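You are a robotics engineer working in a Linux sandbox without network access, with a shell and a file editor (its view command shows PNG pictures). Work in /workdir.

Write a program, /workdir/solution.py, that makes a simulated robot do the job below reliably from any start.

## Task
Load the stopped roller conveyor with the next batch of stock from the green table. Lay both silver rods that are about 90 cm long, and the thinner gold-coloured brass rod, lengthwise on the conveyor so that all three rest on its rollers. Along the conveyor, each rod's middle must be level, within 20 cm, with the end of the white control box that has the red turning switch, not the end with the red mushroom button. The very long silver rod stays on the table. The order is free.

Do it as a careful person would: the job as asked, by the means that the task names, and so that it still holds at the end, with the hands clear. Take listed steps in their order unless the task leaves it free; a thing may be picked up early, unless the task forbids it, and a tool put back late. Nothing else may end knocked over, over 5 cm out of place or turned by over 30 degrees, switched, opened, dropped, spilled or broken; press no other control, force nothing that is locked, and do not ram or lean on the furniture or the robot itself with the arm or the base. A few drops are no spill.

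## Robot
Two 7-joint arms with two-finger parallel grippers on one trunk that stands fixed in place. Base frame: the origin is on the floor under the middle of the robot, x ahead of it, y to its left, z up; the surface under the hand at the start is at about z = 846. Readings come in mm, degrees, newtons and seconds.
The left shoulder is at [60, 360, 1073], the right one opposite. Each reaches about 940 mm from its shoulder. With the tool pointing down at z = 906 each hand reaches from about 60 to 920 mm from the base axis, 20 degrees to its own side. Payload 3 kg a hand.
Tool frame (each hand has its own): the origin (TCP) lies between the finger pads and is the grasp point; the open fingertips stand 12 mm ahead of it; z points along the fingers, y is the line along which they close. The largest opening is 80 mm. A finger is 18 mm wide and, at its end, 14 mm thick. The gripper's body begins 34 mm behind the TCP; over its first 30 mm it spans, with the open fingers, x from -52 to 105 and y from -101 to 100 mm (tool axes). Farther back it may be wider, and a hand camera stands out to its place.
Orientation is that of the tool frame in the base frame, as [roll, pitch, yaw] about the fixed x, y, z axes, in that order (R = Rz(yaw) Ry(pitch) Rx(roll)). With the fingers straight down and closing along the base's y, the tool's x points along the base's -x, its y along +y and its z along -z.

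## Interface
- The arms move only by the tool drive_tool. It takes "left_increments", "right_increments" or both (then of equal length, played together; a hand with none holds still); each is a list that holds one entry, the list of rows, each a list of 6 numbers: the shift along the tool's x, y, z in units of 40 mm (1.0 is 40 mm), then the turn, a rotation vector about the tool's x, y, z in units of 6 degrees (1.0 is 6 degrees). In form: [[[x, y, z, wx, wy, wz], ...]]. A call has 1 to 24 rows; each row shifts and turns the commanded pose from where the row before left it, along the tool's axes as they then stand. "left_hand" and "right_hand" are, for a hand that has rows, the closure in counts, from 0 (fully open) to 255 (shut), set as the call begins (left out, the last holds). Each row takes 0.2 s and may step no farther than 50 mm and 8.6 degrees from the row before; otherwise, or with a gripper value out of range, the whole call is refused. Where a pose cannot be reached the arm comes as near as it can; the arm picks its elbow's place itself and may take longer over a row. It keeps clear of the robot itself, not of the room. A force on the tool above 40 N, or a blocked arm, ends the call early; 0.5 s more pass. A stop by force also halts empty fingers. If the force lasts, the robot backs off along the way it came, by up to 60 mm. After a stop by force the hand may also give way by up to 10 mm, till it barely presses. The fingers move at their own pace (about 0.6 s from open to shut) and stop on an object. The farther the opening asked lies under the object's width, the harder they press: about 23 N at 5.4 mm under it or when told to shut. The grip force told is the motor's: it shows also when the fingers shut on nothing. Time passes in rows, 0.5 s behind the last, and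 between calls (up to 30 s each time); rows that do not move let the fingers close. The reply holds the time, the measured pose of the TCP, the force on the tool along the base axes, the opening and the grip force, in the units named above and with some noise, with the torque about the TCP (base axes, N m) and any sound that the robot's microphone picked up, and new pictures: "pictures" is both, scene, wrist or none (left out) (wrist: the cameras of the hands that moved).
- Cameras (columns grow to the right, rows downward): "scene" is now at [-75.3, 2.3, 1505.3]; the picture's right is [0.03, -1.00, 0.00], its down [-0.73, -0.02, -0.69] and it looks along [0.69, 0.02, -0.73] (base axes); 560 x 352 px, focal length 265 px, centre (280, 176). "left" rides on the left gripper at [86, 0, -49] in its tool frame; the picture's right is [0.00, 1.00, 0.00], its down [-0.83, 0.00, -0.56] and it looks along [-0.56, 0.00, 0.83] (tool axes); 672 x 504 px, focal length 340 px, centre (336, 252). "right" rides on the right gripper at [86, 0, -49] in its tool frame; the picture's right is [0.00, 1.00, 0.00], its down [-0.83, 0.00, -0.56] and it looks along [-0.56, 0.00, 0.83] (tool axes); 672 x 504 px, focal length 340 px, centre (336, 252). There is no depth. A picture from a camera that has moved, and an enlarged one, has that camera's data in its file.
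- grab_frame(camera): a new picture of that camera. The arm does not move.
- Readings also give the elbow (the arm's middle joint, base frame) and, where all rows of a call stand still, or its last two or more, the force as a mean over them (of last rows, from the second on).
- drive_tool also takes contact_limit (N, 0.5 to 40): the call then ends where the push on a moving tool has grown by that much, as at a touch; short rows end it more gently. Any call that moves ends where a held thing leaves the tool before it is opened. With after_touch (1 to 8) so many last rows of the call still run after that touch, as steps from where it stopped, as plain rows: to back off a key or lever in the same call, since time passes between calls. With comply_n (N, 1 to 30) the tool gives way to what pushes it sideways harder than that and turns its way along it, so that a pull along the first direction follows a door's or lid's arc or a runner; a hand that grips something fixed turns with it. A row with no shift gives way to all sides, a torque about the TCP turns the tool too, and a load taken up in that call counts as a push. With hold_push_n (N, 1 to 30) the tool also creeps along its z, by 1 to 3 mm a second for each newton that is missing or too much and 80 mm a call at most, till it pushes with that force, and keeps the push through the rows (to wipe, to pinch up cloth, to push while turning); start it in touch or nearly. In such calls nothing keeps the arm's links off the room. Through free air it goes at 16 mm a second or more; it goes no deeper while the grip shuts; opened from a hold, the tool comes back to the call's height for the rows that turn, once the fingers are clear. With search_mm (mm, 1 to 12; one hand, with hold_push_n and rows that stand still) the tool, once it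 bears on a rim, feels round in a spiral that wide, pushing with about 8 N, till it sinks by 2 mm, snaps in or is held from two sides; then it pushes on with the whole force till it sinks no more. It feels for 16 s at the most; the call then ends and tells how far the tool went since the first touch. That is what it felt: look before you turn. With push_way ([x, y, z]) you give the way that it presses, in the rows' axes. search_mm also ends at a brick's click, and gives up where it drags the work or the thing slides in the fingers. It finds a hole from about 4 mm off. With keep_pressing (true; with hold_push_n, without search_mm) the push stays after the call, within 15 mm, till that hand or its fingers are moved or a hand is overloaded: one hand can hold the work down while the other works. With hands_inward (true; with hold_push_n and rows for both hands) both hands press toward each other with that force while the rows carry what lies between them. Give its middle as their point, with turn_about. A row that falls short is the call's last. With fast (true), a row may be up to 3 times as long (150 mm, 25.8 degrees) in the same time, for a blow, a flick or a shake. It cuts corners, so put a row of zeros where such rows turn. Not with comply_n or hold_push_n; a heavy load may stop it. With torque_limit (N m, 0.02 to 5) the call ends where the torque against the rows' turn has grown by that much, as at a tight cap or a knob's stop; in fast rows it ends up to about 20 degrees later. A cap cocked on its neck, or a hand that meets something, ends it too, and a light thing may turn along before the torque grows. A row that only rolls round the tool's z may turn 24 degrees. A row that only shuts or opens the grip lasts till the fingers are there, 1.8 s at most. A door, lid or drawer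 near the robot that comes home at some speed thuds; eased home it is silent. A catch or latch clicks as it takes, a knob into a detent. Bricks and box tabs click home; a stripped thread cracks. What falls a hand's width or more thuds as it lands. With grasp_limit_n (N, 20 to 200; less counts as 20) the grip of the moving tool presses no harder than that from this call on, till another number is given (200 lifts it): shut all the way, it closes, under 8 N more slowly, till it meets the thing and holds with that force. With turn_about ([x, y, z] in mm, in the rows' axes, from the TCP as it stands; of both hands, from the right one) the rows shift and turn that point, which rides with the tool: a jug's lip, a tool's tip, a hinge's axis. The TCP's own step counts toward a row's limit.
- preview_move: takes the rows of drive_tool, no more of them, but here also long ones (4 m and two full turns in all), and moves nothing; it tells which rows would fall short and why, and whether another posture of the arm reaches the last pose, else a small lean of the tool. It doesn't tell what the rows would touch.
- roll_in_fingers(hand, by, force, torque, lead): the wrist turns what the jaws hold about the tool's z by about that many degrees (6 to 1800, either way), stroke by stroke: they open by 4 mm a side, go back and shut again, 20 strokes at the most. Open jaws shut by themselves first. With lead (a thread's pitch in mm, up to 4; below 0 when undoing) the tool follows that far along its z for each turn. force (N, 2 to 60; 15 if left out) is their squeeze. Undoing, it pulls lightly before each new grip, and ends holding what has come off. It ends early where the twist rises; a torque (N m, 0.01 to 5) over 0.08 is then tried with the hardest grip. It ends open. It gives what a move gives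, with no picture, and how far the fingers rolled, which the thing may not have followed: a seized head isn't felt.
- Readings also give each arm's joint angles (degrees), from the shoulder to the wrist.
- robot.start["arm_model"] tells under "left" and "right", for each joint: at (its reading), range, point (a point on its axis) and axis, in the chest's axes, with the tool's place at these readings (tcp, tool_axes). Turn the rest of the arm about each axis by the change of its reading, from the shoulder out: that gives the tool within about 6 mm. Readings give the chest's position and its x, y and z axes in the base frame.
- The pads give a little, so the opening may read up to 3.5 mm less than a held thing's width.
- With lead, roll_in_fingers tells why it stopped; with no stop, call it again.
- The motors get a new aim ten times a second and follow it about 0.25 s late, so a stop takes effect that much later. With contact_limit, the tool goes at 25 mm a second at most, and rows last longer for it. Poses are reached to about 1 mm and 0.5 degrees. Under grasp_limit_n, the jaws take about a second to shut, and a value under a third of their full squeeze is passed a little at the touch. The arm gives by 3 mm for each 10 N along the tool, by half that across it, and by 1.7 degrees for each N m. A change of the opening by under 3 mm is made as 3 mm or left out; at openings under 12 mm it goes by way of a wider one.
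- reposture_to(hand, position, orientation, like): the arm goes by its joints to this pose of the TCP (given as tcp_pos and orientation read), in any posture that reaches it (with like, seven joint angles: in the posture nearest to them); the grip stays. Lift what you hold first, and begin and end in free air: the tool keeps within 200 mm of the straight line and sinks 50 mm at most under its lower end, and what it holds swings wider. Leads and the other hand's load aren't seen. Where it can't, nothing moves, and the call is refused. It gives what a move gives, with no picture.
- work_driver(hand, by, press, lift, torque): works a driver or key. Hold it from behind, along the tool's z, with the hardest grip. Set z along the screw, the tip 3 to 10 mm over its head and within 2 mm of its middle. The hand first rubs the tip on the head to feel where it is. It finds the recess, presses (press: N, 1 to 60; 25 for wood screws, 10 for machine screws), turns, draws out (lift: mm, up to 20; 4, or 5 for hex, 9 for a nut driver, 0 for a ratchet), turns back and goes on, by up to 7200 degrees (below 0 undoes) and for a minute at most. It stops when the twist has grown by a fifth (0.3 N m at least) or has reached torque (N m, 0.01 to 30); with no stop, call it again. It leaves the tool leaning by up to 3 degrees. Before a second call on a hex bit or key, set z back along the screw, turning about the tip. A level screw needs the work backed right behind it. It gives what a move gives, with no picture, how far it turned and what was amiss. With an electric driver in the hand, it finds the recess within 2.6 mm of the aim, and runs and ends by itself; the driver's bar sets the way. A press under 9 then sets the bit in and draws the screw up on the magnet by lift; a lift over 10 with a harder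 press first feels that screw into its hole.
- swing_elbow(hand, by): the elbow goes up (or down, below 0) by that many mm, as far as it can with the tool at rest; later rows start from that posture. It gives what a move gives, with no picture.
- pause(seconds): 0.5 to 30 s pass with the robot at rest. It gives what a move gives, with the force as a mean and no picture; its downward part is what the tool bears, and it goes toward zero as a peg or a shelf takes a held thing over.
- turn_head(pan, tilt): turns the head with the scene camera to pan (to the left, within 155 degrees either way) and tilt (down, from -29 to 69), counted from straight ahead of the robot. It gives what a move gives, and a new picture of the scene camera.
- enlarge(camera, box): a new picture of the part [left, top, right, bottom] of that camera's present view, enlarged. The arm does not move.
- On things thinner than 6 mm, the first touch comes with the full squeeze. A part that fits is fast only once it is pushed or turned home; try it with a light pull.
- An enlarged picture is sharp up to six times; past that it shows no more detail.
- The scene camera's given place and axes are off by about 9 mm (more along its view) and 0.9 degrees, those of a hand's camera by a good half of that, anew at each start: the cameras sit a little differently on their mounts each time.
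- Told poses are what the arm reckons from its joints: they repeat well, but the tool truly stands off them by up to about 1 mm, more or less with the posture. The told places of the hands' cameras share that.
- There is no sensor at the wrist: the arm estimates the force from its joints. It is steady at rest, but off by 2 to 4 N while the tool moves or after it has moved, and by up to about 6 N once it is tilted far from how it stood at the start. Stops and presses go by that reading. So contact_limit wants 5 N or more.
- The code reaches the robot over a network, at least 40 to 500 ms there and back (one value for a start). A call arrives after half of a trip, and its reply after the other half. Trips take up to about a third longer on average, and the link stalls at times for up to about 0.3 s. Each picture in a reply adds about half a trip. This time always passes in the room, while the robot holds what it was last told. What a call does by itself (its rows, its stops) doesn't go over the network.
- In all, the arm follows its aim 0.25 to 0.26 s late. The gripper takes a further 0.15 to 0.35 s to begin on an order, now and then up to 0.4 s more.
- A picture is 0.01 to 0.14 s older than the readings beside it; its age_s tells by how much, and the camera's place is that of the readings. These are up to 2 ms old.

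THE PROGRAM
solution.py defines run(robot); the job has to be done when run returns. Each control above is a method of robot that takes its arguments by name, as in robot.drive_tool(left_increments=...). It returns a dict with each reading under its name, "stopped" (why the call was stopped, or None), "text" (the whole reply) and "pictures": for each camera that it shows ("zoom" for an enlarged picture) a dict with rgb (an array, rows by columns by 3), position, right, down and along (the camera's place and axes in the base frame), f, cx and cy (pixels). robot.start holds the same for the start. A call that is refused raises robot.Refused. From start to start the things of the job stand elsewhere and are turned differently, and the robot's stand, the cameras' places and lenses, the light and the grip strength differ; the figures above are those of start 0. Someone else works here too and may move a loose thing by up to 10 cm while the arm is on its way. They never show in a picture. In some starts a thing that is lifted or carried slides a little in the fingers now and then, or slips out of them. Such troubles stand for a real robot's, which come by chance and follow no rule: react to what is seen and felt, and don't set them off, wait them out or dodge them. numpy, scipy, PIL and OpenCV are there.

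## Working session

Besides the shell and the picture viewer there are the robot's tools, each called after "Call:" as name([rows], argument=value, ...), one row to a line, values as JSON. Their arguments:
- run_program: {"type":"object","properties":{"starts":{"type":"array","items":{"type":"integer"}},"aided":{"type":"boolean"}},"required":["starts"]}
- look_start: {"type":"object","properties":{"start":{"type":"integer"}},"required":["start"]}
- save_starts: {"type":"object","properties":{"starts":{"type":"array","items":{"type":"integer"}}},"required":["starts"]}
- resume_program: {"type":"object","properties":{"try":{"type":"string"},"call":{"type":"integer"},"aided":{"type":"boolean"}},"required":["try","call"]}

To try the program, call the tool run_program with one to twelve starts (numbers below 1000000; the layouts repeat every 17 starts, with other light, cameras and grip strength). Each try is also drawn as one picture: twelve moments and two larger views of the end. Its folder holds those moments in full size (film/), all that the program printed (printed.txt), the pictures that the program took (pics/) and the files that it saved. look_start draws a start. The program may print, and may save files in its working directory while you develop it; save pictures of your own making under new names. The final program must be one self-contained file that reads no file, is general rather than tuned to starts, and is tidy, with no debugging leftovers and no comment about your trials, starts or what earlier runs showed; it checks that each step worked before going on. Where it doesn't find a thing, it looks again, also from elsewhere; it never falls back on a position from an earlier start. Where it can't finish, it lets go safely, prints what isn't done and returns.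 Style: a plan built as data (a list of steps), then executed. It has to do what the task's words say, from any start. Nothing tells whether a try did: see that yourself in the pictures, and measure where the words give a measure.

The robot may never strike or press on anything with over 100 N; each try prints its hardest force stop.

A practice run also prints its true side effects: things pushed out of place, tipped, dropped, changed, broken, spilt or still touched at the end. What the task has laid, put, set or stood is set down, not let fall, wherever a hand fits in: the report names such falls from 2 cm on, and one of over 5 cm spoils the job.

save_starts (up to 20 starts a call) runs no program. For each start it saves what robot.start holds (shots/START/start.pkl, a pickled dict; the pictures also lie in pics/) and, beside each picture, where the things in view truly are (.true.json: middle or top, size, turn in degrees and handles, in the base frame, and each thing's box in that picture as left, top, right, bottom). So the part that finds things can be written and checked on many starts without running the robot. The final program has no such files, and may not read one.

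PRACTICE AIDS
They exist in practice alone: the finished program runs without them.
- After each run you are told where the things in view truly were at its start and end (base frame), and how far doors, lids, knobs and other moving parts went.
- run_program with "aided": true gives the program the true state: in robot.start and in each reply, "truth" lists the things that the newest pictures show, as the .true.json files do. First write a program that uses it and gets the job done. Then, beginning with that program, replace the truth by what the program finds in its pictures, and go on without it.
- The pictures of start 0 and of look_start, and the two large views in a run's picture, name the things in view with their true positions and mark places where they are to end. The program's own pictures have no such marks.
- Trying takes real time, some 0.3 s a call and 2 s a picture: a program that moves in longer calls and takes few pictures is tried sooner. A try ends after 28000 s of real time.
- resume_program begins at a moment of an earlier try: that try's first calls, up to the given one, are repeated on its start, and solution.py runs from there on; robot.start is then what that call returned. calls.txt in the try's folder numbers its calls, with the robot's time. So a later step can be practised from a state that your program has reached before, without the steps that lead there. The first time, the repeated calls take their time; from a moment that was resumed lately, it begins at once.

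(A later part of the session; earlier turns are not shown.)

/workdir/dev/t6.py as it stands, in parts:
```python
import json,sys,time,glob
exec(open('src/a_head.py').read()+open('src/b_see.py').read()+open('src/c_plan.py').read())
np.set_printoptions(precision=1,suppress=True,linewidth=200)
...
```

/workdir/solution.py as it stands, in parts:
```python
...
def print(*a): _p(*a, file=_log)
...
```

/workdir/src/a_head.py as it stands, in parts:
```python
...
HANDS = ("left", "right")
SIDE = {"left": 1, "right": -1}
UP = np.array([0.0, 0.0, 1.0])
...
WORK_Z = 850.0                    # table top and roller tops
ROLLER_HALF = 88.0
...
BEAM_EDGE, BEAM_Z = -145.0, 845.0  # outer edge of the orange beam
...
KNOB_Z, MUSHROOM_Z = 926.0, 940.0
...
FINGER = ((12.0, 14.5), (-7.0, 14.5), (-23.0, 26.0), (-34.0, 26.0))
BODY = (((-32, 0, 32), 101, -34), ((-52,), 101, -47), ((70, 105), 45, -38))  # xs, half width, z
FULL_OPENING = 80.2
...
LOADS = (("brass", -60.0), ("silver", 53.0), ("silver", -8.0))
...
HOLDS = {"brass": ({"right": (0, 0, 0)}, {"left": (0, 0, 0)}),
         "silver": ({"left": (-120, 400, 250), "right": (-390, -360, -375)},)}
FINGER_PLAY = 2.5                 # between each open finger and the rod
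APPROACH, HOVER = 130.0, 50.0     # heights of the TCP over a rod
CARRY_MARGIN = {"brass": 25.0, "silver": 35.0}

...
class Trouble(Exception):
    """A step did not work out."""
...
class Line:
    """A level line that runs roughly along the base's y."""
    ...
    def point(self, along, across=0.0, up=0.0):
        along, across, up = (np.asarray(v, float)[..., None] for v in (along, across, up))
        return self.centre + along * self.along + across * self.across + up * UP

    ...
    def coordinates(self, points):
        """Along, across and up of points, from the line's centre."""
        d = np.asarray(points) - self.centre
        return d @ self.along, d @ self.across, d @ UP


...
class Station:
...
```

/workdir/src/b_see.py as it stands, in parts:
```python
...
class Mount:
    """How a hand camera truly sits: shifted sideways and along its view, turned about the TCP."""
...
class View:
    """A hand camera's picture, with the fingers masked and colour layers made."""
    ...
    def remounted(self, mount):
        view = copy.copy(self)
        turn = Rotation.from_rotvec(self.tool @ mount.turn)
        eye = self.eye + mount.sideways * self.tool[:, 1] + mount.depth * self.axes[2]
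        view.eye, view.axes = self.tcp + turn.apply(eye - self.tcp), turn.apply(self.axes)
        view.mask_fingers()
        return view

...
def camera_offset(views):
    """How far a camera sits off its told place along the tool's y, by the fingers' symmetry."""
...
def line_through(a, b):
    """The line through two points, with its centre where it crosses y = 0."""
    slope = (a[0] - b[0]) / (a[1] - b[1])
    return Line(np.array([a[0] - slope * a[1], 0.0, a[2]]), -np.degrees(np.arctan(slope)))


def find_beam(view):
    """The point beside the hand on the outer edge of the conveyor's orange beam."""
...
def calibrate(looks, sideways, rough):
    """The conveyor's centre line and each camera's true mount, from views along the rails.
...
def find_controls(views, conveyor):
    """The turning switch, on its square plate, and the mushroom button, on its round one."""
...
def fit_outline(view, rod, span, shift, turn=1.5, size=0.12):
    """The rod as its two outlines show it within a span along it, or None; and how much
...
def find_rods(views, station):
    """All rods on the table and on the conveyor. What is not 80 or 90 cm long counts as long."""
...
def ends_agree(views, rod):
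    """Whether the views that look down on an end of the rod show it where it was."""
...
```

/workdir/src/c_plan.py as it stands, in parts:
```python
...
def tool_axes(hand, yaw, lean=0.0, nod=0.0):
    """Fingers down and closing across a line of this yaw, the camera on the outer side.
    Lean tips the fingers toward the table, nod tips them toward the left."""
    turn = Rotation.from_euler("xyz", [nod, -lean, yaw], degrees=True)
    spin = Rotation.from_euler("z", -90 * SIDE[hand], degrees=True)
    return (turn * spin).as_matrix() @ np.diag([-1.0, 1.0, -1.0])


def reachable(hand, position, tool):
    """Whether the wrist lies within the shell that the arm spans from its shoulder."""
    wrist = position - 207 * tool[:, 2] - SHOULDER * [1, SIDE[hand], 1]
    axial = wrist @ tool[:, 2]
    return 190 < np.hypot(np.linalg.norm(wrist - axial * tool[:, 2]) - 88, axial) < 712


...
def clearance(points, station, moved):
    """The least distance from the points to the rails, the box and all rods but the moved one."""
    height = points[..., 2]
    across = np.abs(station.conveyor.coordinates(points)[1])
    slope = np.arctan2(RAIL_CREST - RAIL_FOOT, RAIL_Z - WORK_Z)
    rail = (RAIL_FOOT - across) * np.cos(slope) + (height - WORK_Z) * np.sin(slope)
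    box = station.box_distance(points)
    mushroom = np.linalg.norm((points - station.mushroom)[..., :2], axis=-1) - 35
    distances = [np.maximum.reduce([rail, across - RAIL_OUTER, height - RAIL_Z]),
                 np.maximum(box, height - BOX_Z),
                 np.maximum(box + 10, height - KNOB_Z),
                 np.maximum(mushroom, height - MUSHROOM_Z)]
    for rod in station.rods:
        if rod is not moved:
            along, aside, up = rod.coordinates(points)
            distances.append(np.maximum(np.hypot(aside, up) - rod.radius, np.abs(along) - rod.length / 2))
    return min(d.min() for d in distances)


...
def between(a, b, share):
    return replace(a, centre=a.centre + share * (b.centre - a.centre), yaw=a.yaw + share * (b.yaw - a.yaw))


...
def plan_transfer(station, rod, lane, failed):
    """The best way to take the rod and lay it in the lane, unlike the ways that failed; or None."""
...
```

```bash
cd /workdir && python3 - <<'E'
h=open('src/a_head.py').read()
h=h.replace("(((-32, 0, 32), 101, -34)","(((-42, 0, 42), 101, -34)").replace("(-120, 400, 250)","(-140, 430, 250)")
h=h.replace('''CARRY_MARGIN =''','''# Survey places: across from the conveyor, TCP height, then the left and the right hand's (y, nod).
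SURVEYS = (((0, 1150, (330, 0), (-330, 0)), (215, 1180, (560, 20), (-790, -20)),
            (215, 1180, (330, 0), (-520, 0)), (215, 1180, (80, 0), (-280, 0))),
           ((40, 1200, (640, 25), (-640, -25)), (40, 1200, (200, 0), (-200, 0)),
            (190, 1200, (680, 30), (-820, -30)), (190, 1200, (430, 10), (-620, -10)),
            (190, 1200, (180, 0), (-380, 0))))
PARK = np.array([450.0, 480.0, 1200.0])
CARRY_MARGIN =''')
open('src/a_head.py','w').write(h)
s=open('src/c_plan.py').read()
s=s.replace("    across = np.abs(station.conveyor.coordinates(points)[1])\n","    across = np.abs(station.conveyor.coordinates(points)[1])\n    past_knobs = (points - station.switch) @ station.conveyor.across - 35\n")
s=s.replace("np.maximum(box + 10, height - KNOB_Z),","np.maximum.reduce([box + 8, past_knobs, height - KNOB_Z]),")
open('src/c_plan.py','w').write(s)
E
cat > src/d_act.py <<'E'
# ---------------------------------------------------------------- acting

class Arms:
    """Both arms: straight moves, grips and the hand cameras."""

    def __init__(self, robot):
        self.robot, self.reading = robot, robot.start
        self.mounts = {hand: Mount() for hand in HANDS}

    def pose(self, hand):
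        tool = Rotation.from_euler("xyz", self.reading[f"{hand}_orientation"], degrees=True)
        return np.array(self.reading[f"{hand}_tcp_pos"], float), tool.as_matrix()

    def opening(self, hand):
        return self.reading[f"{hand}_gripper_width"]

    def follow(self, paths, **options):
        """Drives each hand through its poses, one a row. Returns why it stopped early, or None."""
        count = max(len(path) for path in paths.values())
        for first in range(0, count, 24):
            rows = {}
            for hand, path in paths.items():
                poses = [self.pose(hand)] + path[first:first + 24]
                rows[f"{hand}_increments"] = [[
                    [*map(float, tool.T @ (q - p) / 40),
                     *map(float, Rotation.from_matrix(tool.T @ next_tool).as_rotvec(degrees=True) / 6)]
                    for (p, tool), (q, next_tool) in zip(poses, poses[1:])]]
            self.reading = self.robot.drive_tool(**rows, **options)
            if self.reading["stopped"]:
                break
        return self.reading["stopped"]

    def move(self, goals, step=40.0, **options):
        """Moves the hands straight to their goals in rows of at most that many mm."""
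        starts = {hand: self.pose(hand) for hand in goals}
        turns = {hand: Rotation.from_matrix(goals[hand][1] @ starts[hand][1].T).as_rotvec() for hand in goals}
        count = max(int(max(np.linalg.norm(goals[hand][0] - starts[hand][0]) / step,
                            np.degrees(np.linalg.norm(turns[hand])) / 7)) + 1 for hand in goals)
        return self.follow({hand: [(p + share * (goals[hand][0] - p),
                                    Rotation.from_rotvec(share * turns[hand]).as_matrix() @ tool)
                                   for share in np.arange(1, count + 1) / count]
                            for hand, (p, tool) in starts.items()}, **options)

    def miss(self, goals):
        return max(np.linalg.norm(self.pose(hand)[0] - position) for hand, (position, _) in goals.items())

    def go(self, goals, step=40.0, within=8.0, **options):
        """A move through free air, which has to arrive."""
        stopped = self.move(goals, step, **options)
        if stopped or self.miss(goals) > within:
            raise Trouble(f"a move did not arrive ({stopped or 'out of reach'})")

    def set_opening(self, hands, opening):
        closure = int(np.clip(round(255 * (1 - opening / FULL_OPENING)), 0, 255))
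        self.reading = self.robot.drive_tool(**{f"{hand}_increments": [[[0.0] * 6] * 5] for hand in hands},
                                             **{f"{hand}_hand": closure for hand in hands})

    def look(self, hands=HANDS):
        self.reading = self.robot.drive_tool(**{f"{hand}_increments": [[[0.0] * 6]] for hand in hands},
                                             pictures="wrist")
        return {hand: View(self.reading["pictures"][hand], *self.pose(hand), self.opening(hand))
                .remounted(self.mounts[hand]) for hand in hands}


class Loader:
    """The steps that a plan is made of. Each raises Trouble where it did not work."""

    def __init__(self, robot):
        self.arms = Arms(robot)
        self.conveyor = self.controls = self.station = None
        self.holding = None

    def execute(self, plan):
        for step, *arguments in plan:
            getattr(self, step)(*arguments)

    # Looking.

    def look_from(self, line, across, height, *places):
        lean = 5.0 if across > 100 else 0.0
        self.arms.go({hand: (line.point(y, across, height - WORK_Z), tool_axes(hand, line.yaw, lean, nod))
                      for hand, (y, nod) in zip(HANDS, places)}, within=80)
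        return self.arms.look()

    def find_station(self):
        """Finds the conveyor and calibrates the cameras on its rails."""
        for x, y in ((430.0, 330), (350.0, 480), (520.0, 220)):
            looks = [self.look_from(Line(np.array([x, 0.0, WORK_Z]), 0.0), 0, 1120, (y, 0), (-y, 0))]
            beam = [find_beam(view) for view in looks[0].values()]
            if any(point is None for point in beam):
                continue
            beam = line_through(*beam)
            rough = Line(beam.point(0, -BEAM_EDGE, WORK_Z - BEAM_Z), beam.yaw)
            looks += [self.look_from(rough, across, height, (y - 40, 0), (40 - y, 0))
                      for across, height in ((0, 1010), (0, 1180), (110, 1130), (200, 1100))]
            views = {hand: [look[hand] for look in looks] for hand in HANDS}
            sideways = {hand: camera_offset(views[hand]) for hand in HANDS}
            found = calibrate({hand: views[hand][1:3] for hand in HANDS}, sideways, rough)
            if found is not None:
                self.conveyor, self.arms.mounts = found
                return
        raise Trouble("the conveyor was not found")

    def survey(self):
        """Finds the control box and the rods; where something is missing, looks again from elsewhere."""
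        self.station, views = None, []
        self.arms.set_opening(HANDS, FULL_OPENING)
        for places in SURVEYS:
            for place in places:
                views += self.look_from(self.conveyor, *place).values()
            self.controls = self.controls or find_controls(views, self.conveyor)
            if self.controls is None:
                continue
            station = Station(self.conveyor, *self.controls, ())
            self.station = replace(station, rods=find_rods(views, station))
            if sorted(r.kind for r in self.station.rods if r.kind != "long") == sorted(k for k, _ in LOADS):
                return
        if self.station is None:
            raise Trouble("the control box was not found")

    # Taking a rod.

    def approach(self, transfer):
        goals = transfer.poses(transfer.rod, transfer.lean, APPROACH)
        self.arms.set_opening(goals, transfer.opening)
        for hand in set(HANDS) - set(goals):
            rod = transfer.rod
            watch = rod.point(SIDE[hand] * (rod.length / 2 + 80), 0, 240), tool_axes(hand, rod.yaw, 5)
            goals[hand] = watch if reachable(hand, *watch) else park_pose(hand)
        self.arms.go(goals)

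    def aim(self, transfer):
        """From close above, makes sure that the rod still lies there and lines the hands up with it."""
        rod = transfer.rod
        self.arms.go(transfer.poses(rod, transfer.lean, HOVER), 20)
        views, points = self.arms.look(), []
        for grip in transfer.grips:
            span = grip.along + SIDE[grip.hand] * np.array([55.0, -110.0])
            fitted, higher = fit_outline(views[grip.hand], rod, np.clip(span, 15 - rod.length / 2, rod.length / 2 - 15), 8)
            if fitted is None or not ends_agree(views.values(), fitted):
                raise Trouble("the rod is no longer where it was")
            points.append(fitted.point(grip.along))
            note("aim", grip.hand, np.round(rod.coordinates(points[-1])[1], 1), round(higher, 1))
        along, across, _ = rod.coordinates(points)
        slope = (across[0] - across[-1]) / (along[0] - along[-1]) if len(points) > 1 else 0.0
        transfer.rod = replace(rod, centre=rod.point(0, across[0] - slope * along[0]), yaw=rod.yaw - np.degrees(slope))
        self.arms.go(transfer.poses(transfer.rod, transfer.lean, HOVER - 12), 10, within=3)

    def descend(self, transfer):
        goals = transfer.poses(transfer.rod, transfer.lean)
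        for limit in (10, 18):
            if not self.arms.move(goals, 2.5, contact_limit=limit):
                break
        if self.arms.miss(goals) > 6:
            raise Trouble("the fingers did not get down beside the rod")

    def grasp(self, transfer):
        self.arms.set_opening([grip.hand for grip in transfer.grips], 0)
        self.holding = transfer
        self.check_hold(transfer)

    def holders(self, transfer):
        return [g.hand for g in transfer.grips if abs(self.arms.opening(g.hand) - 2 * transfer.rod.radius + 1) < 3.5]

    def check_hold(self, transfer):
        if len(self.holders(transfer)) < len(transfer.grips):
            raise Trouble("the rod is not between the fingers")

    def make_way(self, transfer):
        idle = set(HANDS) - {grip.hand for grip in transfer.grips}
        if idle:
            self.arms.go({hand: park_pose(hand) for hand in idle})

    # Moving a rod.

    def carry(self, transfer, start, end, step):
        """Carries the rod from one (place, lean) to the next."""
        count = int(np.linalg.norm(end[0].ends - start[0].ends, axis=1).max() / step) + 2
        shares = (1 - np.cos(np.pi * np.arange(1, count + 1) / count)) / 2
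        poses = [transfer.poses(between(start[0], end[0], s), start[1] + s * (end[1] - start[1])) for s in shares]
        stopped = self.arms.follow({hand: [pose[hand] for pose in poses] for hand in poses[0]})
        self.check_hold(transfer)
        if stopped or self.arms.miss(poses[-1]) > 12:
            raise Trouble(f"the rod could not be carried ({stopped or 'out of reach'})")

    def check_level(self, transfer):
        """Sees that a rod held by one hand does not hang down at an end."""
        views = self.arms.look([grip.hand for grip in transfer.grips])
        for grip in transfer.grips:
            view = views[grip.hand]
            held = replace(transfer.route[0], centre=view.tcp - grip.depth * view.tool[:, 2] - 4 * UP)
            heights = [fit_outline(view, held, SIDE[grip.hand] * np.array(span), 3, size=0.25)[1] for span in ((80, 55), (45, 20))]
            note("held", grip.hand, np.round(heights, 1) - 4)

    def set_down(self, transfer):
        """Lowers each end till it bears: the rod may have slid down in the fingers."""
        self.arms.move(transfer.poses(transfer.target, 0, 45), 15)
        self.check_hold(transfer)
        self.arms.move(transfer.poses(transfer.target, 0, 16), 3, contact_limit=12)
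        goals = transfer.poses(transfer.target, 0, -1)
        if self.arms.miss(goals) > 21:
            raise Trouble("something lies in the rod's lane")
        self.lower(goals, 1.2)

    def lower(self, goals, step):
        goals = dict(goals)
        while goals:
            stopped = self.arms.move(goals, step, contact_limit=7)
            touched = [hand for hand in goals if stopped and hand in stopped]
            goals = {hand: goal for hand, goal in goals.items() if touched and hand not in touched}

    def release(self, transfer):
        hands = [grip.hand for grip in transfer.grips]
        self.arms.set_opening(hands, transfer.opening)
        self.holding = None
        if min(self.arms.opening(hand) for hand in hands) < 2 * transfer.rod.radius + 2:
            self.arms.set_opening(hands, transfer.opening + 5)

    def withdraw(self):
        """Draws low hands back along their fingers."""
        poses = {hand: self.arms.pose(hand) for hand in HANDS}
        goals = {hand: (p + tool[:, 2] * (1020 - p[2]) / tool[2, 2], tool) for hand, (p, tool) in poses.items() if p[2] < 1000}
        if goals:
            self.arms.move(goals, 15)

    def let_go(self):
        """After a failed step: puts down what is held and draws the hands back."""
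        transfer = self.holding
        if transfer is not None:
            poses = {hand: self.arms.pose(hand) for hand in self.holders(transfer)}
            self.lower({hand: (np.array([p[0], p[1], WORK_Z + transfer.rod.radius]), tool) for hand, (p, tool) in poses.items()}, 2.5)
            self.release(transfer)
        self.withdraw()

    def park(self):
        self.arms.move({hand: park_pose(hand) for hand in HANDS})


def park_pose(hand):
    return PARK * [1, SIDE[hand], 1], tool_axes(hand, 0)


def transfer_steps(transfer):
    lifted, entry, over = transfer.route
    lean = transfer.lean
    return [("approach", transfer),
            ("aim", transfer),
            ("descend", transfer),
            ("grasp", transfer),
            ("make_way", transfer),
            ("carry", transfer, (transfer.rod, lean), (lifted, lean), 10),
            ("check_level", transfer),
            ("carry", transfer, (lifted, lean), (entry, 0), 18),
            ("carry", transfer, (entry, 0), (over, 0), 22),
            ("set_down", transfer),
            ("release", transfer),
            ("withdraw",)]


def is_loaded(station, rod):
    along, across, _ = station.conveyor.coordinates(rod.ends)
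    return np.abs(across).max() < ROLLER_HALF - 3 and abs(along.mean() - station.goal) < 170


def in_lane(station, rod, lane):
    return is_loaded(station, rod) and np.abs(station.conveyor.coordinates(rod.ends)[1] - lane).max() < 9


def missing(station):
    """The kinds of the rods that do not yet lie as the job asks."""
    kinds = [kind for kind, _ in LOADS]
    for rod in station.rods if station else ():
        if rod.kind in kinds and is_loaded(station, rod):
            kinds.remove(rod.kind)
    return kinds


def next_transfer(station, failed):
    """The transfer that fills the first lane that is not yet filled and can be; or None."""
    free = [rod for rod in station.rods if not any(rod.kind == k and in_lane(station, rod, l) for k, l in LOADS)]
    for kind, lane in LOADS:
        if any(rod.kind == kind and in_lane(station, rod, lane) for rod in station.rods):
            continue
        for rod in sorted((r for r in free if r.kind == kind), key=lambda r: station.conveyor.coordinates(r.centre)[1]):
            transfer = plan_transfer(station, rod, lane, [t for t in failed if np.linalg.norm(t.rod.centre - rod.centre) < 20])
            if transfer is not None:
                return transfer
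    return None


def run(robot):
    loader, failed = Loader(robot), []
    try:
        loader.execute([("find_station",), ("survey",)])
        for _ in range(10):
            transfer = next_transfer(loader.station, failed) if missing(loader.station) else None
            if transfer is None:
                break
            try:
                loader.execute(transfer_steps(transfer))
            except (Trouble, robot.Refused) as trouble:
                print(f"Starting the {transfer.rod.kind} rod afresh: {trouble}.")
                failed.append(transfer)
                loader.let_go()
            loader.execute([("survey",)])
    except (Trouble, robot.Refused) as trouble:
        print(f"Giving up: {trouble}.")
        loader.let_go()
    loader.park()
    left = missing(loader.station)
    print(f"Not done: rods not seen on the conveyor: {', '.join(left)}." if left else "All three rods lie on the conveyor.")
E
cat > src/z_dev.py <<'E'


# ---- dev hooks
import pickle, time
np.set_printoptions(precision=1, suppress=True, linewidth=220)
_log = open('log.txt', 'w', buffering=1)
def note(*a): print(*a, file=_log)
_meta = []
def _wrap():
    follow, look, execute, survey, find_station, let_go = Arms.follow, Arms.look, Loader.execute, Loader.survey, Loader.find_station, Loader.let_go
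    def f(self, paths, **o):
        s = follow(self, paths, **o); r = self.reading
        if s or min(p[-1][0][2] for p in paths.values()) < 1015:
            note('    t%.0f' % r['t'], *[f"{h[0]} {self.pose(h)[0]} e{self.pose(h)[0]-p[-1][0]} F{np.array(r[h+'_ft_force'])} w{r[h+'_gripper_width']}" for h, p in paths.items()], s or '')
        return s
    def l(self, hands=HANDS):
        v = look(self, hands)
        for h in hands:
            _meta.append((h, {k: x for k, x in self.reading['pictures'][h].items() if k != 'rgb'}, *self.pose(h), self.opening(h), self.mounts[h], _meta_step[0]))
        pickle.dump([m[:5] + (tuple(m[5].__dict__.values()), m[6]) for m in _meta], open('meta.pkl', 'wb'))
        return v
    def e(self, plan):
        if plan[0][0] == 'approach':
            t = plan[0][1]; note('TRANSFER', t.rod.kind, t.rod.centre, round(t.rod.yaw, 2), t.grips, 'lean', t.lean, '->', t.target.centre, 'lift', t.route[0].centre[2], getattr(plan_transfer, 'free', ''))
        for s in plan:
            _meta_step[0] = s[0]; note('  ' + s[0])
            try: execute(self, [s])
            except Exception as x:
                note('TROUBLE', repr(x)); raise
            if s[0] == 'find_station': note('CONV', self.conveyor, self.arms.mounts)
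            if s[0] == 'survey': note('SURVEY', len(_meta), 'goal %.0f' % self.station.goal, *[f'{r.kind} {r.centre[:2]} {r.yaw:.2f} {r.length:.0f};' for r in self.station.rods])
    Arms.follow, Arms.look, Loader.execute = f, l, e
_meta_step = ['']
_wrap()
E
cat > build.sh <<'E'
#!/bin/sh
cd /workdir
cat src/a_head.py src/b_see.py src/c_plan.py src/d_act.py > solution.py
[ "$1" = final ] || cat src/z_dev.py $1 >> solution.py
python3 -m py_compile solution.py
E
chmod +x build.sh && ./build.sh && wc -l solution.py; df -h /workdir | tail -1
```

```text
923 solution.py
/dev/vda        252G  2.0G   80G   3% /
```

Call:
run_program(starts=[101])

```text
start 101: the program ran to its end; ended at 215 s after 96 calls; force stops 0; side effects: none; picture: runs/011_start101/film.png
truly, at the start (base frame, mm): short silver rod middle [730.0, 140.0, 870.0], turned 0.0 degrees; roller conveyor top [425.0, -150.0, 850.0], turned 0.0 degrees; short silver rod middle [815.0, 140.0, 870.0], turned 0.0 degrees; brass rod middle [616.0, -271.0, 862.0], turned 170.0 degrees; black direction switch middle [620.0, 265.0, 912.0], turned to 0.0 degrees (shut 0.0, open 60.0); red power switch middle [620.0, 195.0, 911.0], turned to 90.0 degrees (shut 0.0, open 90.0); green start button middle [620.0, 330.0, 906.0], slid to -0.0 (shut 0.0, open 5.0); conveyor roller middle [425.0, -286.0, 825.0], turned to 0.0 degrees (shut 0.0, open 360.0); black stop button middle [620.0, 395.0, 906.0], slid to -0.0 (shut 0.0, open 5.0); blue index button middle [620.0, 465.0, 906.0], slid to -0.0 (shut 0.0, open 5.0); conveyor roller middle [425.0, -88.0, 825.0], turned to 0.0 degrees (shut 0.0, open 360.0); conveyor roller middle [425.0, -484.0, 825.0], turned to 0.0 degrees (shut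 0.0, open 360.0); red emergency stop middle [620.0, 535.0, 927.0], slid to 0.0 (shut 0.0, open 8.0); conveyor roller middle [425.0, 307.0, 825.0], turned to 0.0 degrees (shut 0.0, open 360.0); long silver rod middle [890.0, -150.0, 870.0], turned 0.0 degrees; conveyor roller middle [425.0, 109.0, 825.0], turned to 0.0 degrees (shut 0.0, open 360.0)
truly, at the end (base frame, mm): short silver rod middle [479.0, 134.0, 870.0], turned 0.0 degrees; roller conveyor top [425.0, -150.0, 850.0], turned 0.0 degrees; short silver rod middle [417.0, 55.0, 870.0], turned 0.0 degrees; brass rod middle [365.0, 142.0, 862.0], turned 180.0 degrees; red emergency stop middle [620.0, 535.0, 927.0], slid to 0.0 (shut 0.0, open 8.0); blue index button middle [620.0, 465.0, 906.0], slid to -0.0 (shut 0.0, open 5.0); black stop button middle [620.0, 395.0, 906.0], slid to -0.0 (shut 0.0, open 5.0); green start button middle [620.0, 330.0, 906.0], slid to -0.0 (shut 0.0, open 5.0); conveyor roller middle [425.0, -484.0, 825.0], turned to 0.0 degrees (shut 0.0, open 360.0); conveyor roller middle [425.0, 505.0, 825.0], turned to -0.0 degrees (shut 0.0, open 360.0); black direction switch middle [620.0, 265.0, 912.0], turned to 0.0 degrees (shut 0.0, open 60.0); conveyor roller middle [425.0, 307.0, 825.0], turned to 0.0 degrees (shut 0.0, open 360.0); conveyor roller middle [425.0, -286.0, 825.0], turned to -0.0 degrees (shut 0.0, open 360.0); conveyor roller middle [425.0, -682.0, 825.0], turned to 0.0 degrees (shut 0.0, open 360.0); rubber stamp middle [600.0, 730.0, 889.0], turned 90.0 degrees; conveyor roller middle [425.0, 702.0, 825.0], turned to 0.0 degrees (shut 0.0, open 360.0)
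truly, parts that move: black direction switch turns from 0 (shut) to 60 (open) degrees: 0 at the start, 0 to 0 on the way, 0 at the end; red power switch turns from 0 (shut) to 90 (open) degrees: 90 at the start, 90 to 90 on the way, 90 at the end; green start button slides from 0 (shut) to 5 (open) mm: -0 at the start, -0 to -0 on the way, -0 at the end; conveyor roller turns from 0 (shut) to 360 (open) degrees: 0 at the start, 0 to 0 on the way, -0 at the end; black stop button slides from 0 (shut) to 5 (open) mm: -0 at the start, -0 to -0 on the way, -0 at the end; blue index button slides from 0 (shut) to 5 (open) mm: -0 at the start, -0 to -0 on the way, -0 at the end; conveyor roller turns from 0 (shut) to 360 (open) degrees: 0 at the start, 0 to 0 on the way, 0 at the end; conveyor roller turns from 0 (shut) to 360 (open) degrees: 0 at the start, 0 to 0 on the way, 0 at the end
All three rods lie on the conveyor.
```

```bash
cd /workdir && cut -c1-250 runs/011_start101/log.txt | sed 's/np.float64//g'; ls runs/011_start101/pics | head -30 | tr '\n' ' '
```

```text
  find_station
    t5 l [ 426.8  291.4 1010. ] e[-0.4  0.5  0. ] F[-0.7 -1.5  0.7] w80.1 r [ 430.4 -289.6 1009.4] e[-0.5 -0.5 -0.6] F[-1.1  0.8  0.4] w80.1 
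CONV Line(centre=array([424.7,   0. , 850. ]), yaw=(0.008386541530422597)) {'left': Mount(sideways=(0.8), depth=(-5.491658426966863), turn=((0.00021733449167099785), 0.0, (0.0021117091647330686))), 'r
  survey
SURVEY 18 goal 145 brass [ 616.  -267.5] -9.56 796; silver [815.2 140.1] -0.05 900; silver [730.1 145. ] -0.10 890; long [ 888.7 -112.4] -0.07 1795;
TRANSFER brass [ 616.  -267.5  862.5] -9.56 (Grip(hand='right', along=(0.0), depth=-1),) lean 0 -> [364.7 145.  862.5] lift 917.5 [((8.4), (2.9))]
  approach
    t37 r [ 615.5 -267.7  993.7] e[-0.5 -0.2  0.2] F[ 1.3  0.9 -1.6] w30.3 l [ 694.7  203.  1104.1] e[-0.6 -0.9  1.6] F[ 0.5 -0.1  0.6] w80.1 
  aim
    t38 r [ 615.8 -267.2  914.1] e[-0.2  0.3  0.6] F[-0.3 -0.2 -1.1] w30.3 
aim right 0.5 -2.9
    t41 r [ 616.7 -267.3  901.5] e[0.2 0.3 0. ] F[ 0.4  0.9 -0.6] w30.3 
  descend
    t45 r [ 617.  -267.8  862.8] e[ 0.5 -0.2 -0.7] F[-0.7 -0.8  0.7] w30.3 
  grasp
  make_way
  carry
    t52 r [ 615.2 -266.9  917.7] e[-0.8  0.6 -0.8] F[-1.   0.  -8.4] w24.9 
  check_level
held right [ 0.4 -0.1]
  carry
    t57 r [ 425.2 -267.7  918.6] e[ 0.4 -0.2  0.1] F[-1.   0.6 -8. ] w24.9 
  carry
    t62 r [364.7 145.4 917.3] e[-0.   0.4 -1.2] F[ 1.  -0.1 -8.9] w24.9 
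  set_down
    t62 r [365.  144.8 909.3] e[ 0.3 -0.2  0.8] F[ 1.2  1.2 -6.5] w24.9 
    t65 r [365.7 144.6 878.7] e[ 1.  -0.4 -0.8] F[ 0.3  2.9 -6.8] w24.9 
    t68 r [364.3 144.8 863.1] e[-0.4 -0.2  0.6] F[-1.1 -0.1 -5.5] w24.9 
  release
  withdraw
  survey
SURVEY 29 goal 145 brass [364.5 147.5] -0.20 795; silver [815.1 140.1] -0.08 900; silver [730.1 145. ] -0.12 890; long [ 888.6 -112.4] -0.07 1795;
TRANSFER silver [730.1 145.  870. ] -0.12 (Grip(hand='left', along=(-50.0), depth=4), Grip(hand='right', along=(-375.0), depth=4)) lean 0 -> [477.7 145.  870. ] lift 1000.0 [((4.0), (3.7)), ((10.4), n
  approach
    t100 l [729.9  95.6 995.9] e[-0.1  0.6 -0.1] F[-0.9  0.7  1.1] w45.0 r [ 730.1 -229.3  997.3] e[0.8 0.7 1.3] F[-0.3 -0.5 -0.6] w45.0 
  aim
    t102 l [729.6  95.6 916.2] e[-0.4  0.6  0.2] F[ 0.  -0.7  1. ] w45.0 r [ 728.3 -229.6  916.3] e[-1.   0.4  0.3] F[-1.9  1.4 -0.1] w45.0 
aim left -0.4 0.4
aim right 0.6 0.7
    t104 l [730.1  94.6 904. ] e[ 0.5 -0.4  0. ] F[-1.2 -0.6  0.2] w45.0 r [ 730.7 -229.1  904.2] e[0.7 0.9 0.2] F[ 0.8  0.4 -0.1] w45.0 
  descend
    t108 l [730.2  94.8 865.5] e[ 0.6 -0.2 -0.5] F[ 0.7 -1.7 -0.5] w45.0 r [ 730.7 -231.4  865.3] e[ 0.7 -1.4 -0.7] F[ 0.7  1.4 -0.1] w45.0 
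  grasp
  make_way
  carry
    t114 l [729.4  95.2 994.4] e[-0.6  0.2 -1.6] F[ 0.2  2.4 -4.9] w39.9 r [ 728.7 -231.   996.7] e[-0.6 -1.   0.7] F[ 0.1 -4.2 -0.4] w39.9 
  check_level
held left [5.1 2.7]
held right [3.3 3. ]
  carry
    t118 l [478.2  96.6 995. ] e[ 0.5  1.6 -1. ] F[-0.2  9.7 -4.5] w39.9 r [ 478.2 -230.1  994.7] e[ 0.4 -0.1 -1.3] F[ 1.  -7.9  0.1] w39.9 
  carry
    t120 l [477.2  96.3 996.2] e[-0.5  1.3  0.2] F[ 0.3 12.7 -4.7] w39.9 r [ 477.9 -230.7  995.8] e[ 0.1 -0.7 -0.2] F[ 0.5 -9.3 -1.4] w39.9 
  set_down
    t121 l [478.   95.6 910.3] e[ 0.3  0.6 -0.7] F[-0.2 14.7 -5.5] w39.9 r [ 478.  -230.7  911.4] e[ 0.2 -0.7  0.4] F[  0.2 -14.1   0. ] w39.9 
    t124 l [477.6  95.6 882.2] e[-0.1  0.6  0.2] F[ 0.7 17.3 -5.1] w39.9 r [ 479.1 -230.7  882. ] e[ 1.3 -0.7  0. ] F[ -0.9 -17.1   0.1] w39.9 
    t128 l [477.9  95.1 866.4] e[0.2 0.1 1.4] F[-0.5 17.8 -2.8] w39.9 r [ 477.4 -231.1  866.7] e[-0.4 -1.1  1.7] F[  1.4 -16.4  -1.6] w39.9 
  release
  withdraw
  survey
SURVEY 41 goal 145 brass [364.5 145. ] -0.20 800; silver [814.9 140.1] -0.07 900; long [ 888.6 -112.4] -0.06 1795; silver [477.1 140. ] -0.38 890;
TRANSFER silver [814.9 140.1 870. ] -0.07 (Grip(hand='left', along=(250.0), depth=2), Grip(hand='right', along=(-375.0), depth=4)) lean 0 -> [416.7  55.  870. ] lift 1000.0 [((12.4), (2.1)), ((10.4), 
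  approach
    t158 l [816.2 390.3 999.8] e[1.  0.2 1.8] F[ 0.4  0.  -0.4] w45.0 r [ 815.1 -234.6  995.9] e[ 0.7  0.3 -0.1] F[ 0.5  1.3 -0.8] w45.0 
  aim
    t160 l [815.1 389.8 918.3] e[-0.1 -0.3  0.3] F[ 1.1  0.4 -0.5] w45.0 r [ 813.9 -235.1  916.2] e[-0.5 -0.2  0.2] F[ 1.3  0.9 -1. ] w45.0 
aim left -0.2 -0.1
aim right 0.6 0.7
    t163 l [814.9 390.7 906.2] e[-0.1  0.6  0.2] F[ 0.  -0.2 -0.2] w45.0 r [ 815.  -234.7  903.9] e[-0.   0.2 -0.1] F[0.  0.6 0.1] w45.0 
  descend
    t166 l [815.  390.7 867.2] e[ 0.   0.6 -0.8] F[-0.4 -0.9 -0.6] w45.0 r [ 814.3 -234.7  865.6] e[-0.7  0.2 -0.4] F[ 1.7 -1.4 -0.9] w45.0 
  grasp
  make_way
  carry
    t172 l [815.3 389.7 997.9] e[ 0.1 -0.4 -0.1] F[ 0.8  0.1 -2.9] w39.9 r [ 815.5 -235.6  995.9] e[ 1.1 -0.7 -0.1] F[ 0.1  2.8 -4.1] w39.9 
  check_level
held left [5.3 5.3]
held right [-4.   1.4]
  carry
    t178 l [424.4 391.9 997.5] e[-0.3  1.9 -0.5] F[ 1.7  1.7 -2.1] w39.9 r [ 424.2 -234.2  997.1] e[-0.6  0.8  1.1] F[-1.2 -1.3 -3.8] w39.9 
  carry
    t180 l [415.9 305.6 996.9] e[-0.8  0.6 -1.1] F[ 0.7  6.5 -1.9] w39.9 r [ 416.9 -320.8  995.2] e[ 0.1 -0.8 -0.8] F[ 0.9 -4.1 -3. ] w39.9 
  set_down
    t182 l [417.1 305.5 914.1] e[0.4 0.5 1.1] F[ 0.   9.8 -3.3] w39.9 r [ 416.6 -320.2  911.6] e[-0.2 -0.2  0.6] F[-0.2 -8.7 -1.4] w39.9 
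    t185 l [416.9 305.5 883.3] e[ 0.2  0.5 -0.7] F[ 1.2 10.8 -2.3] w39.9 r [ 416.8 -320.1  881.2] e[ 0.  -0.1 -0.8] F[ 0.4 -9.  -2.4] w39.9 
    t188 l [416.7 305.8 867.3] e[0.  0.8 0.3] F[ 0.9  7.8 -1. ] w39.9 r [ 417.  -320.4  865.5] e[ 0.2 -0.4  0.5] F[ 1.1 -5.8 -1.4] w39.9 
  release
  withdraw
  survey
SURVEY 53 goal 145 brass [364.3 145. ] -0.14 800; silver [478.2 140. ] -0.11 890; silver [416.2  60. ] -0.02 900; long [ 888.4 -107.4] -0.05 1795;
000_left.json 000_left.png 000_right.json 000_right.png 000_scene.json 000_scene.png 002_left.json 002_left.png 002_right.json 002_right.png 005_left.json 005_left.png 005_right.json 005_right.png 007_left.json 007_left.png 007_right.json 007_right.png 010_left.json 010_left.png 010_right.json 010_right.png 012_left.json 012_left.png 012_right.json 012_right.png 016_left.json 016_left.png 016_right.json 016_right.png 
```

View /workdir/runs/011_start101/film.png

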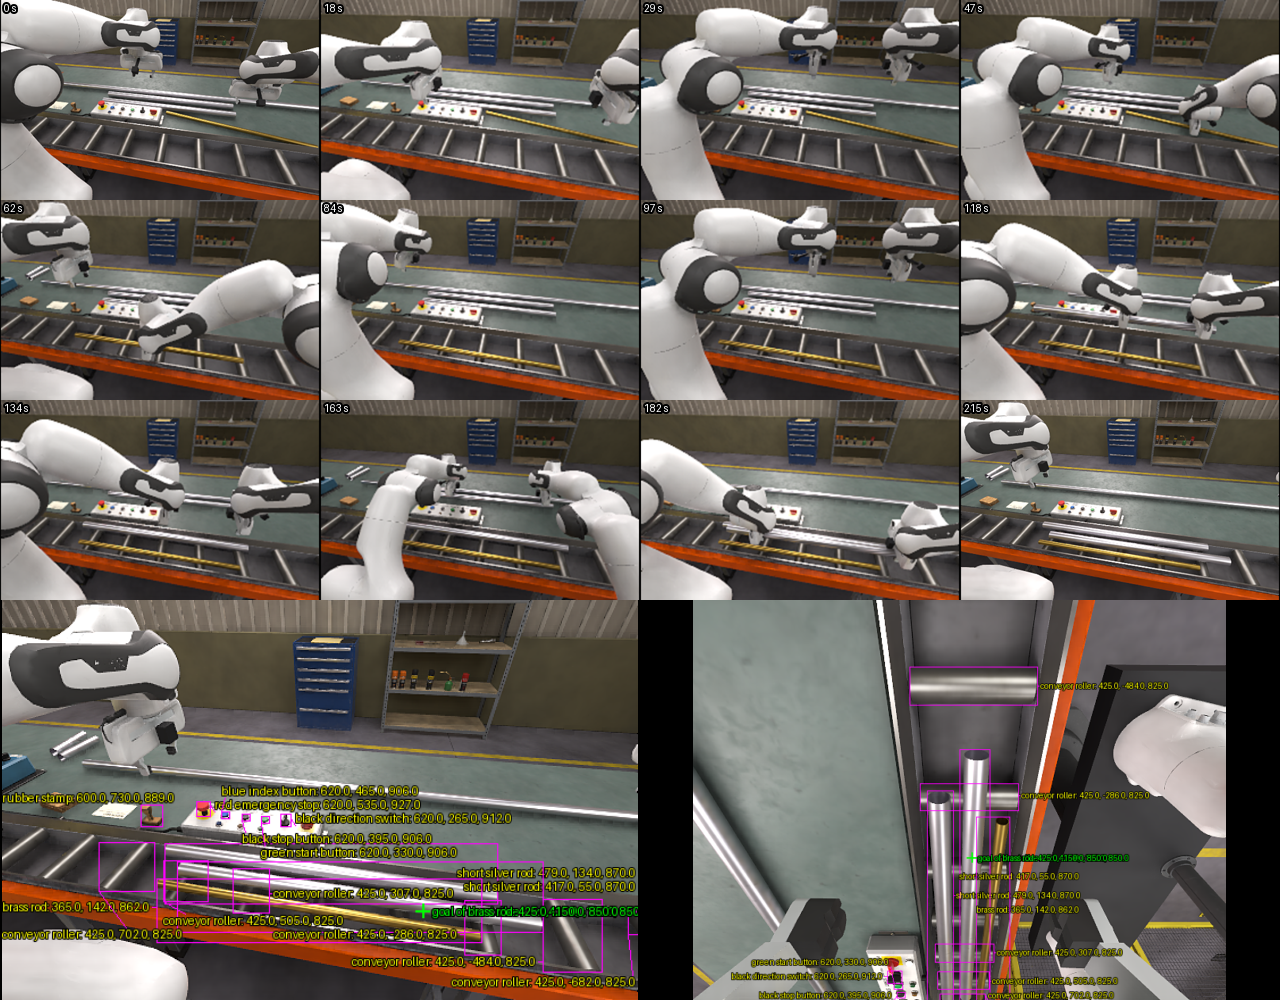

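```bash
cd /workdir && python3 - <<'E'
s=open('src/d_act.py').read()
s=s.replace('''        self.mounts = {hand: Mount() for hand in HANDS}
''','''        self.mounts = {hand: Mount() for hand in HANDS}
        self.aims = {}
        self.linked = False
''')
s=s.replace('''    def follow(self, paths, **options):''','''    def origin(self, hand):
        """Where a move begins. Hands linked by a rod go on from their last aim, lest they pull on each other."""
        return self.aims[hand] if self.linked else self.pose(hand)

    def follow(self, paths, **options):''')
s=s.replace("poses = [self.pose(hand)] + path[first:first + 24]\n","poses = [self.origin(hand)] + path[first:first + 24]\n                self.aims[hand] = poses[-1]\n")
s=s.replace('''            if self.reading["stopped"]:
                break
''','''            if self.reading["stopped"]:
                self.aims.update({hand: self.pose(hand) for hand in paths})
                break
''')
s=s.replace("starts = {hand: self.pose(hand) for hand in goals}","starts = {hand: self.origin(hand) for hand in goals}")
s=s.replace('''        self.holding = transfer
''','''        self.holding, self.arms.linked = transfer, len(transfer.grips) > 1
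''').replace('''transfer.opening)
        self.holding = None
''','''transfer.opening)
        self.holding, self.arms.linked = None, False
''')
a=s.index("    def check_level"); b=s.index("    def set_down")
s=s[:a]+'''    def check_level(self, transfer):
        """Sees that a rod held by one hand does not hang down at an end."""
        if len(transfer.grips) > 1:
            return
        grip, = transfer.grips
        view = self.arms.look([grip.hand])[grip.hand]
        held = replace(transfer.route[0], centre=view.tcp - grip.depth * view.tool[:, 2] - 4 * UP)
        fits = [fit_outline(view, held, SIDE[grip.hand] * np.array(span), 3, size=0.25) for span in ((80, 55), (45, 20))]
        note("held", grip.hand, np.round([f[1] for f in fits], 1) - 4)

'''+s[b:]
open('src/d_act.py','w').write(s)
s=open('src/z_dev.py').read()
s=s.replace("def note(*a): print(*a, file=_log)","def note(*a): print(' '.join(map(str, a)).replace('np.float64', ''), file=_log)")
open('src/z_dev.py','w').write(s)
E
./build.sh
```

```text
(no output)
```

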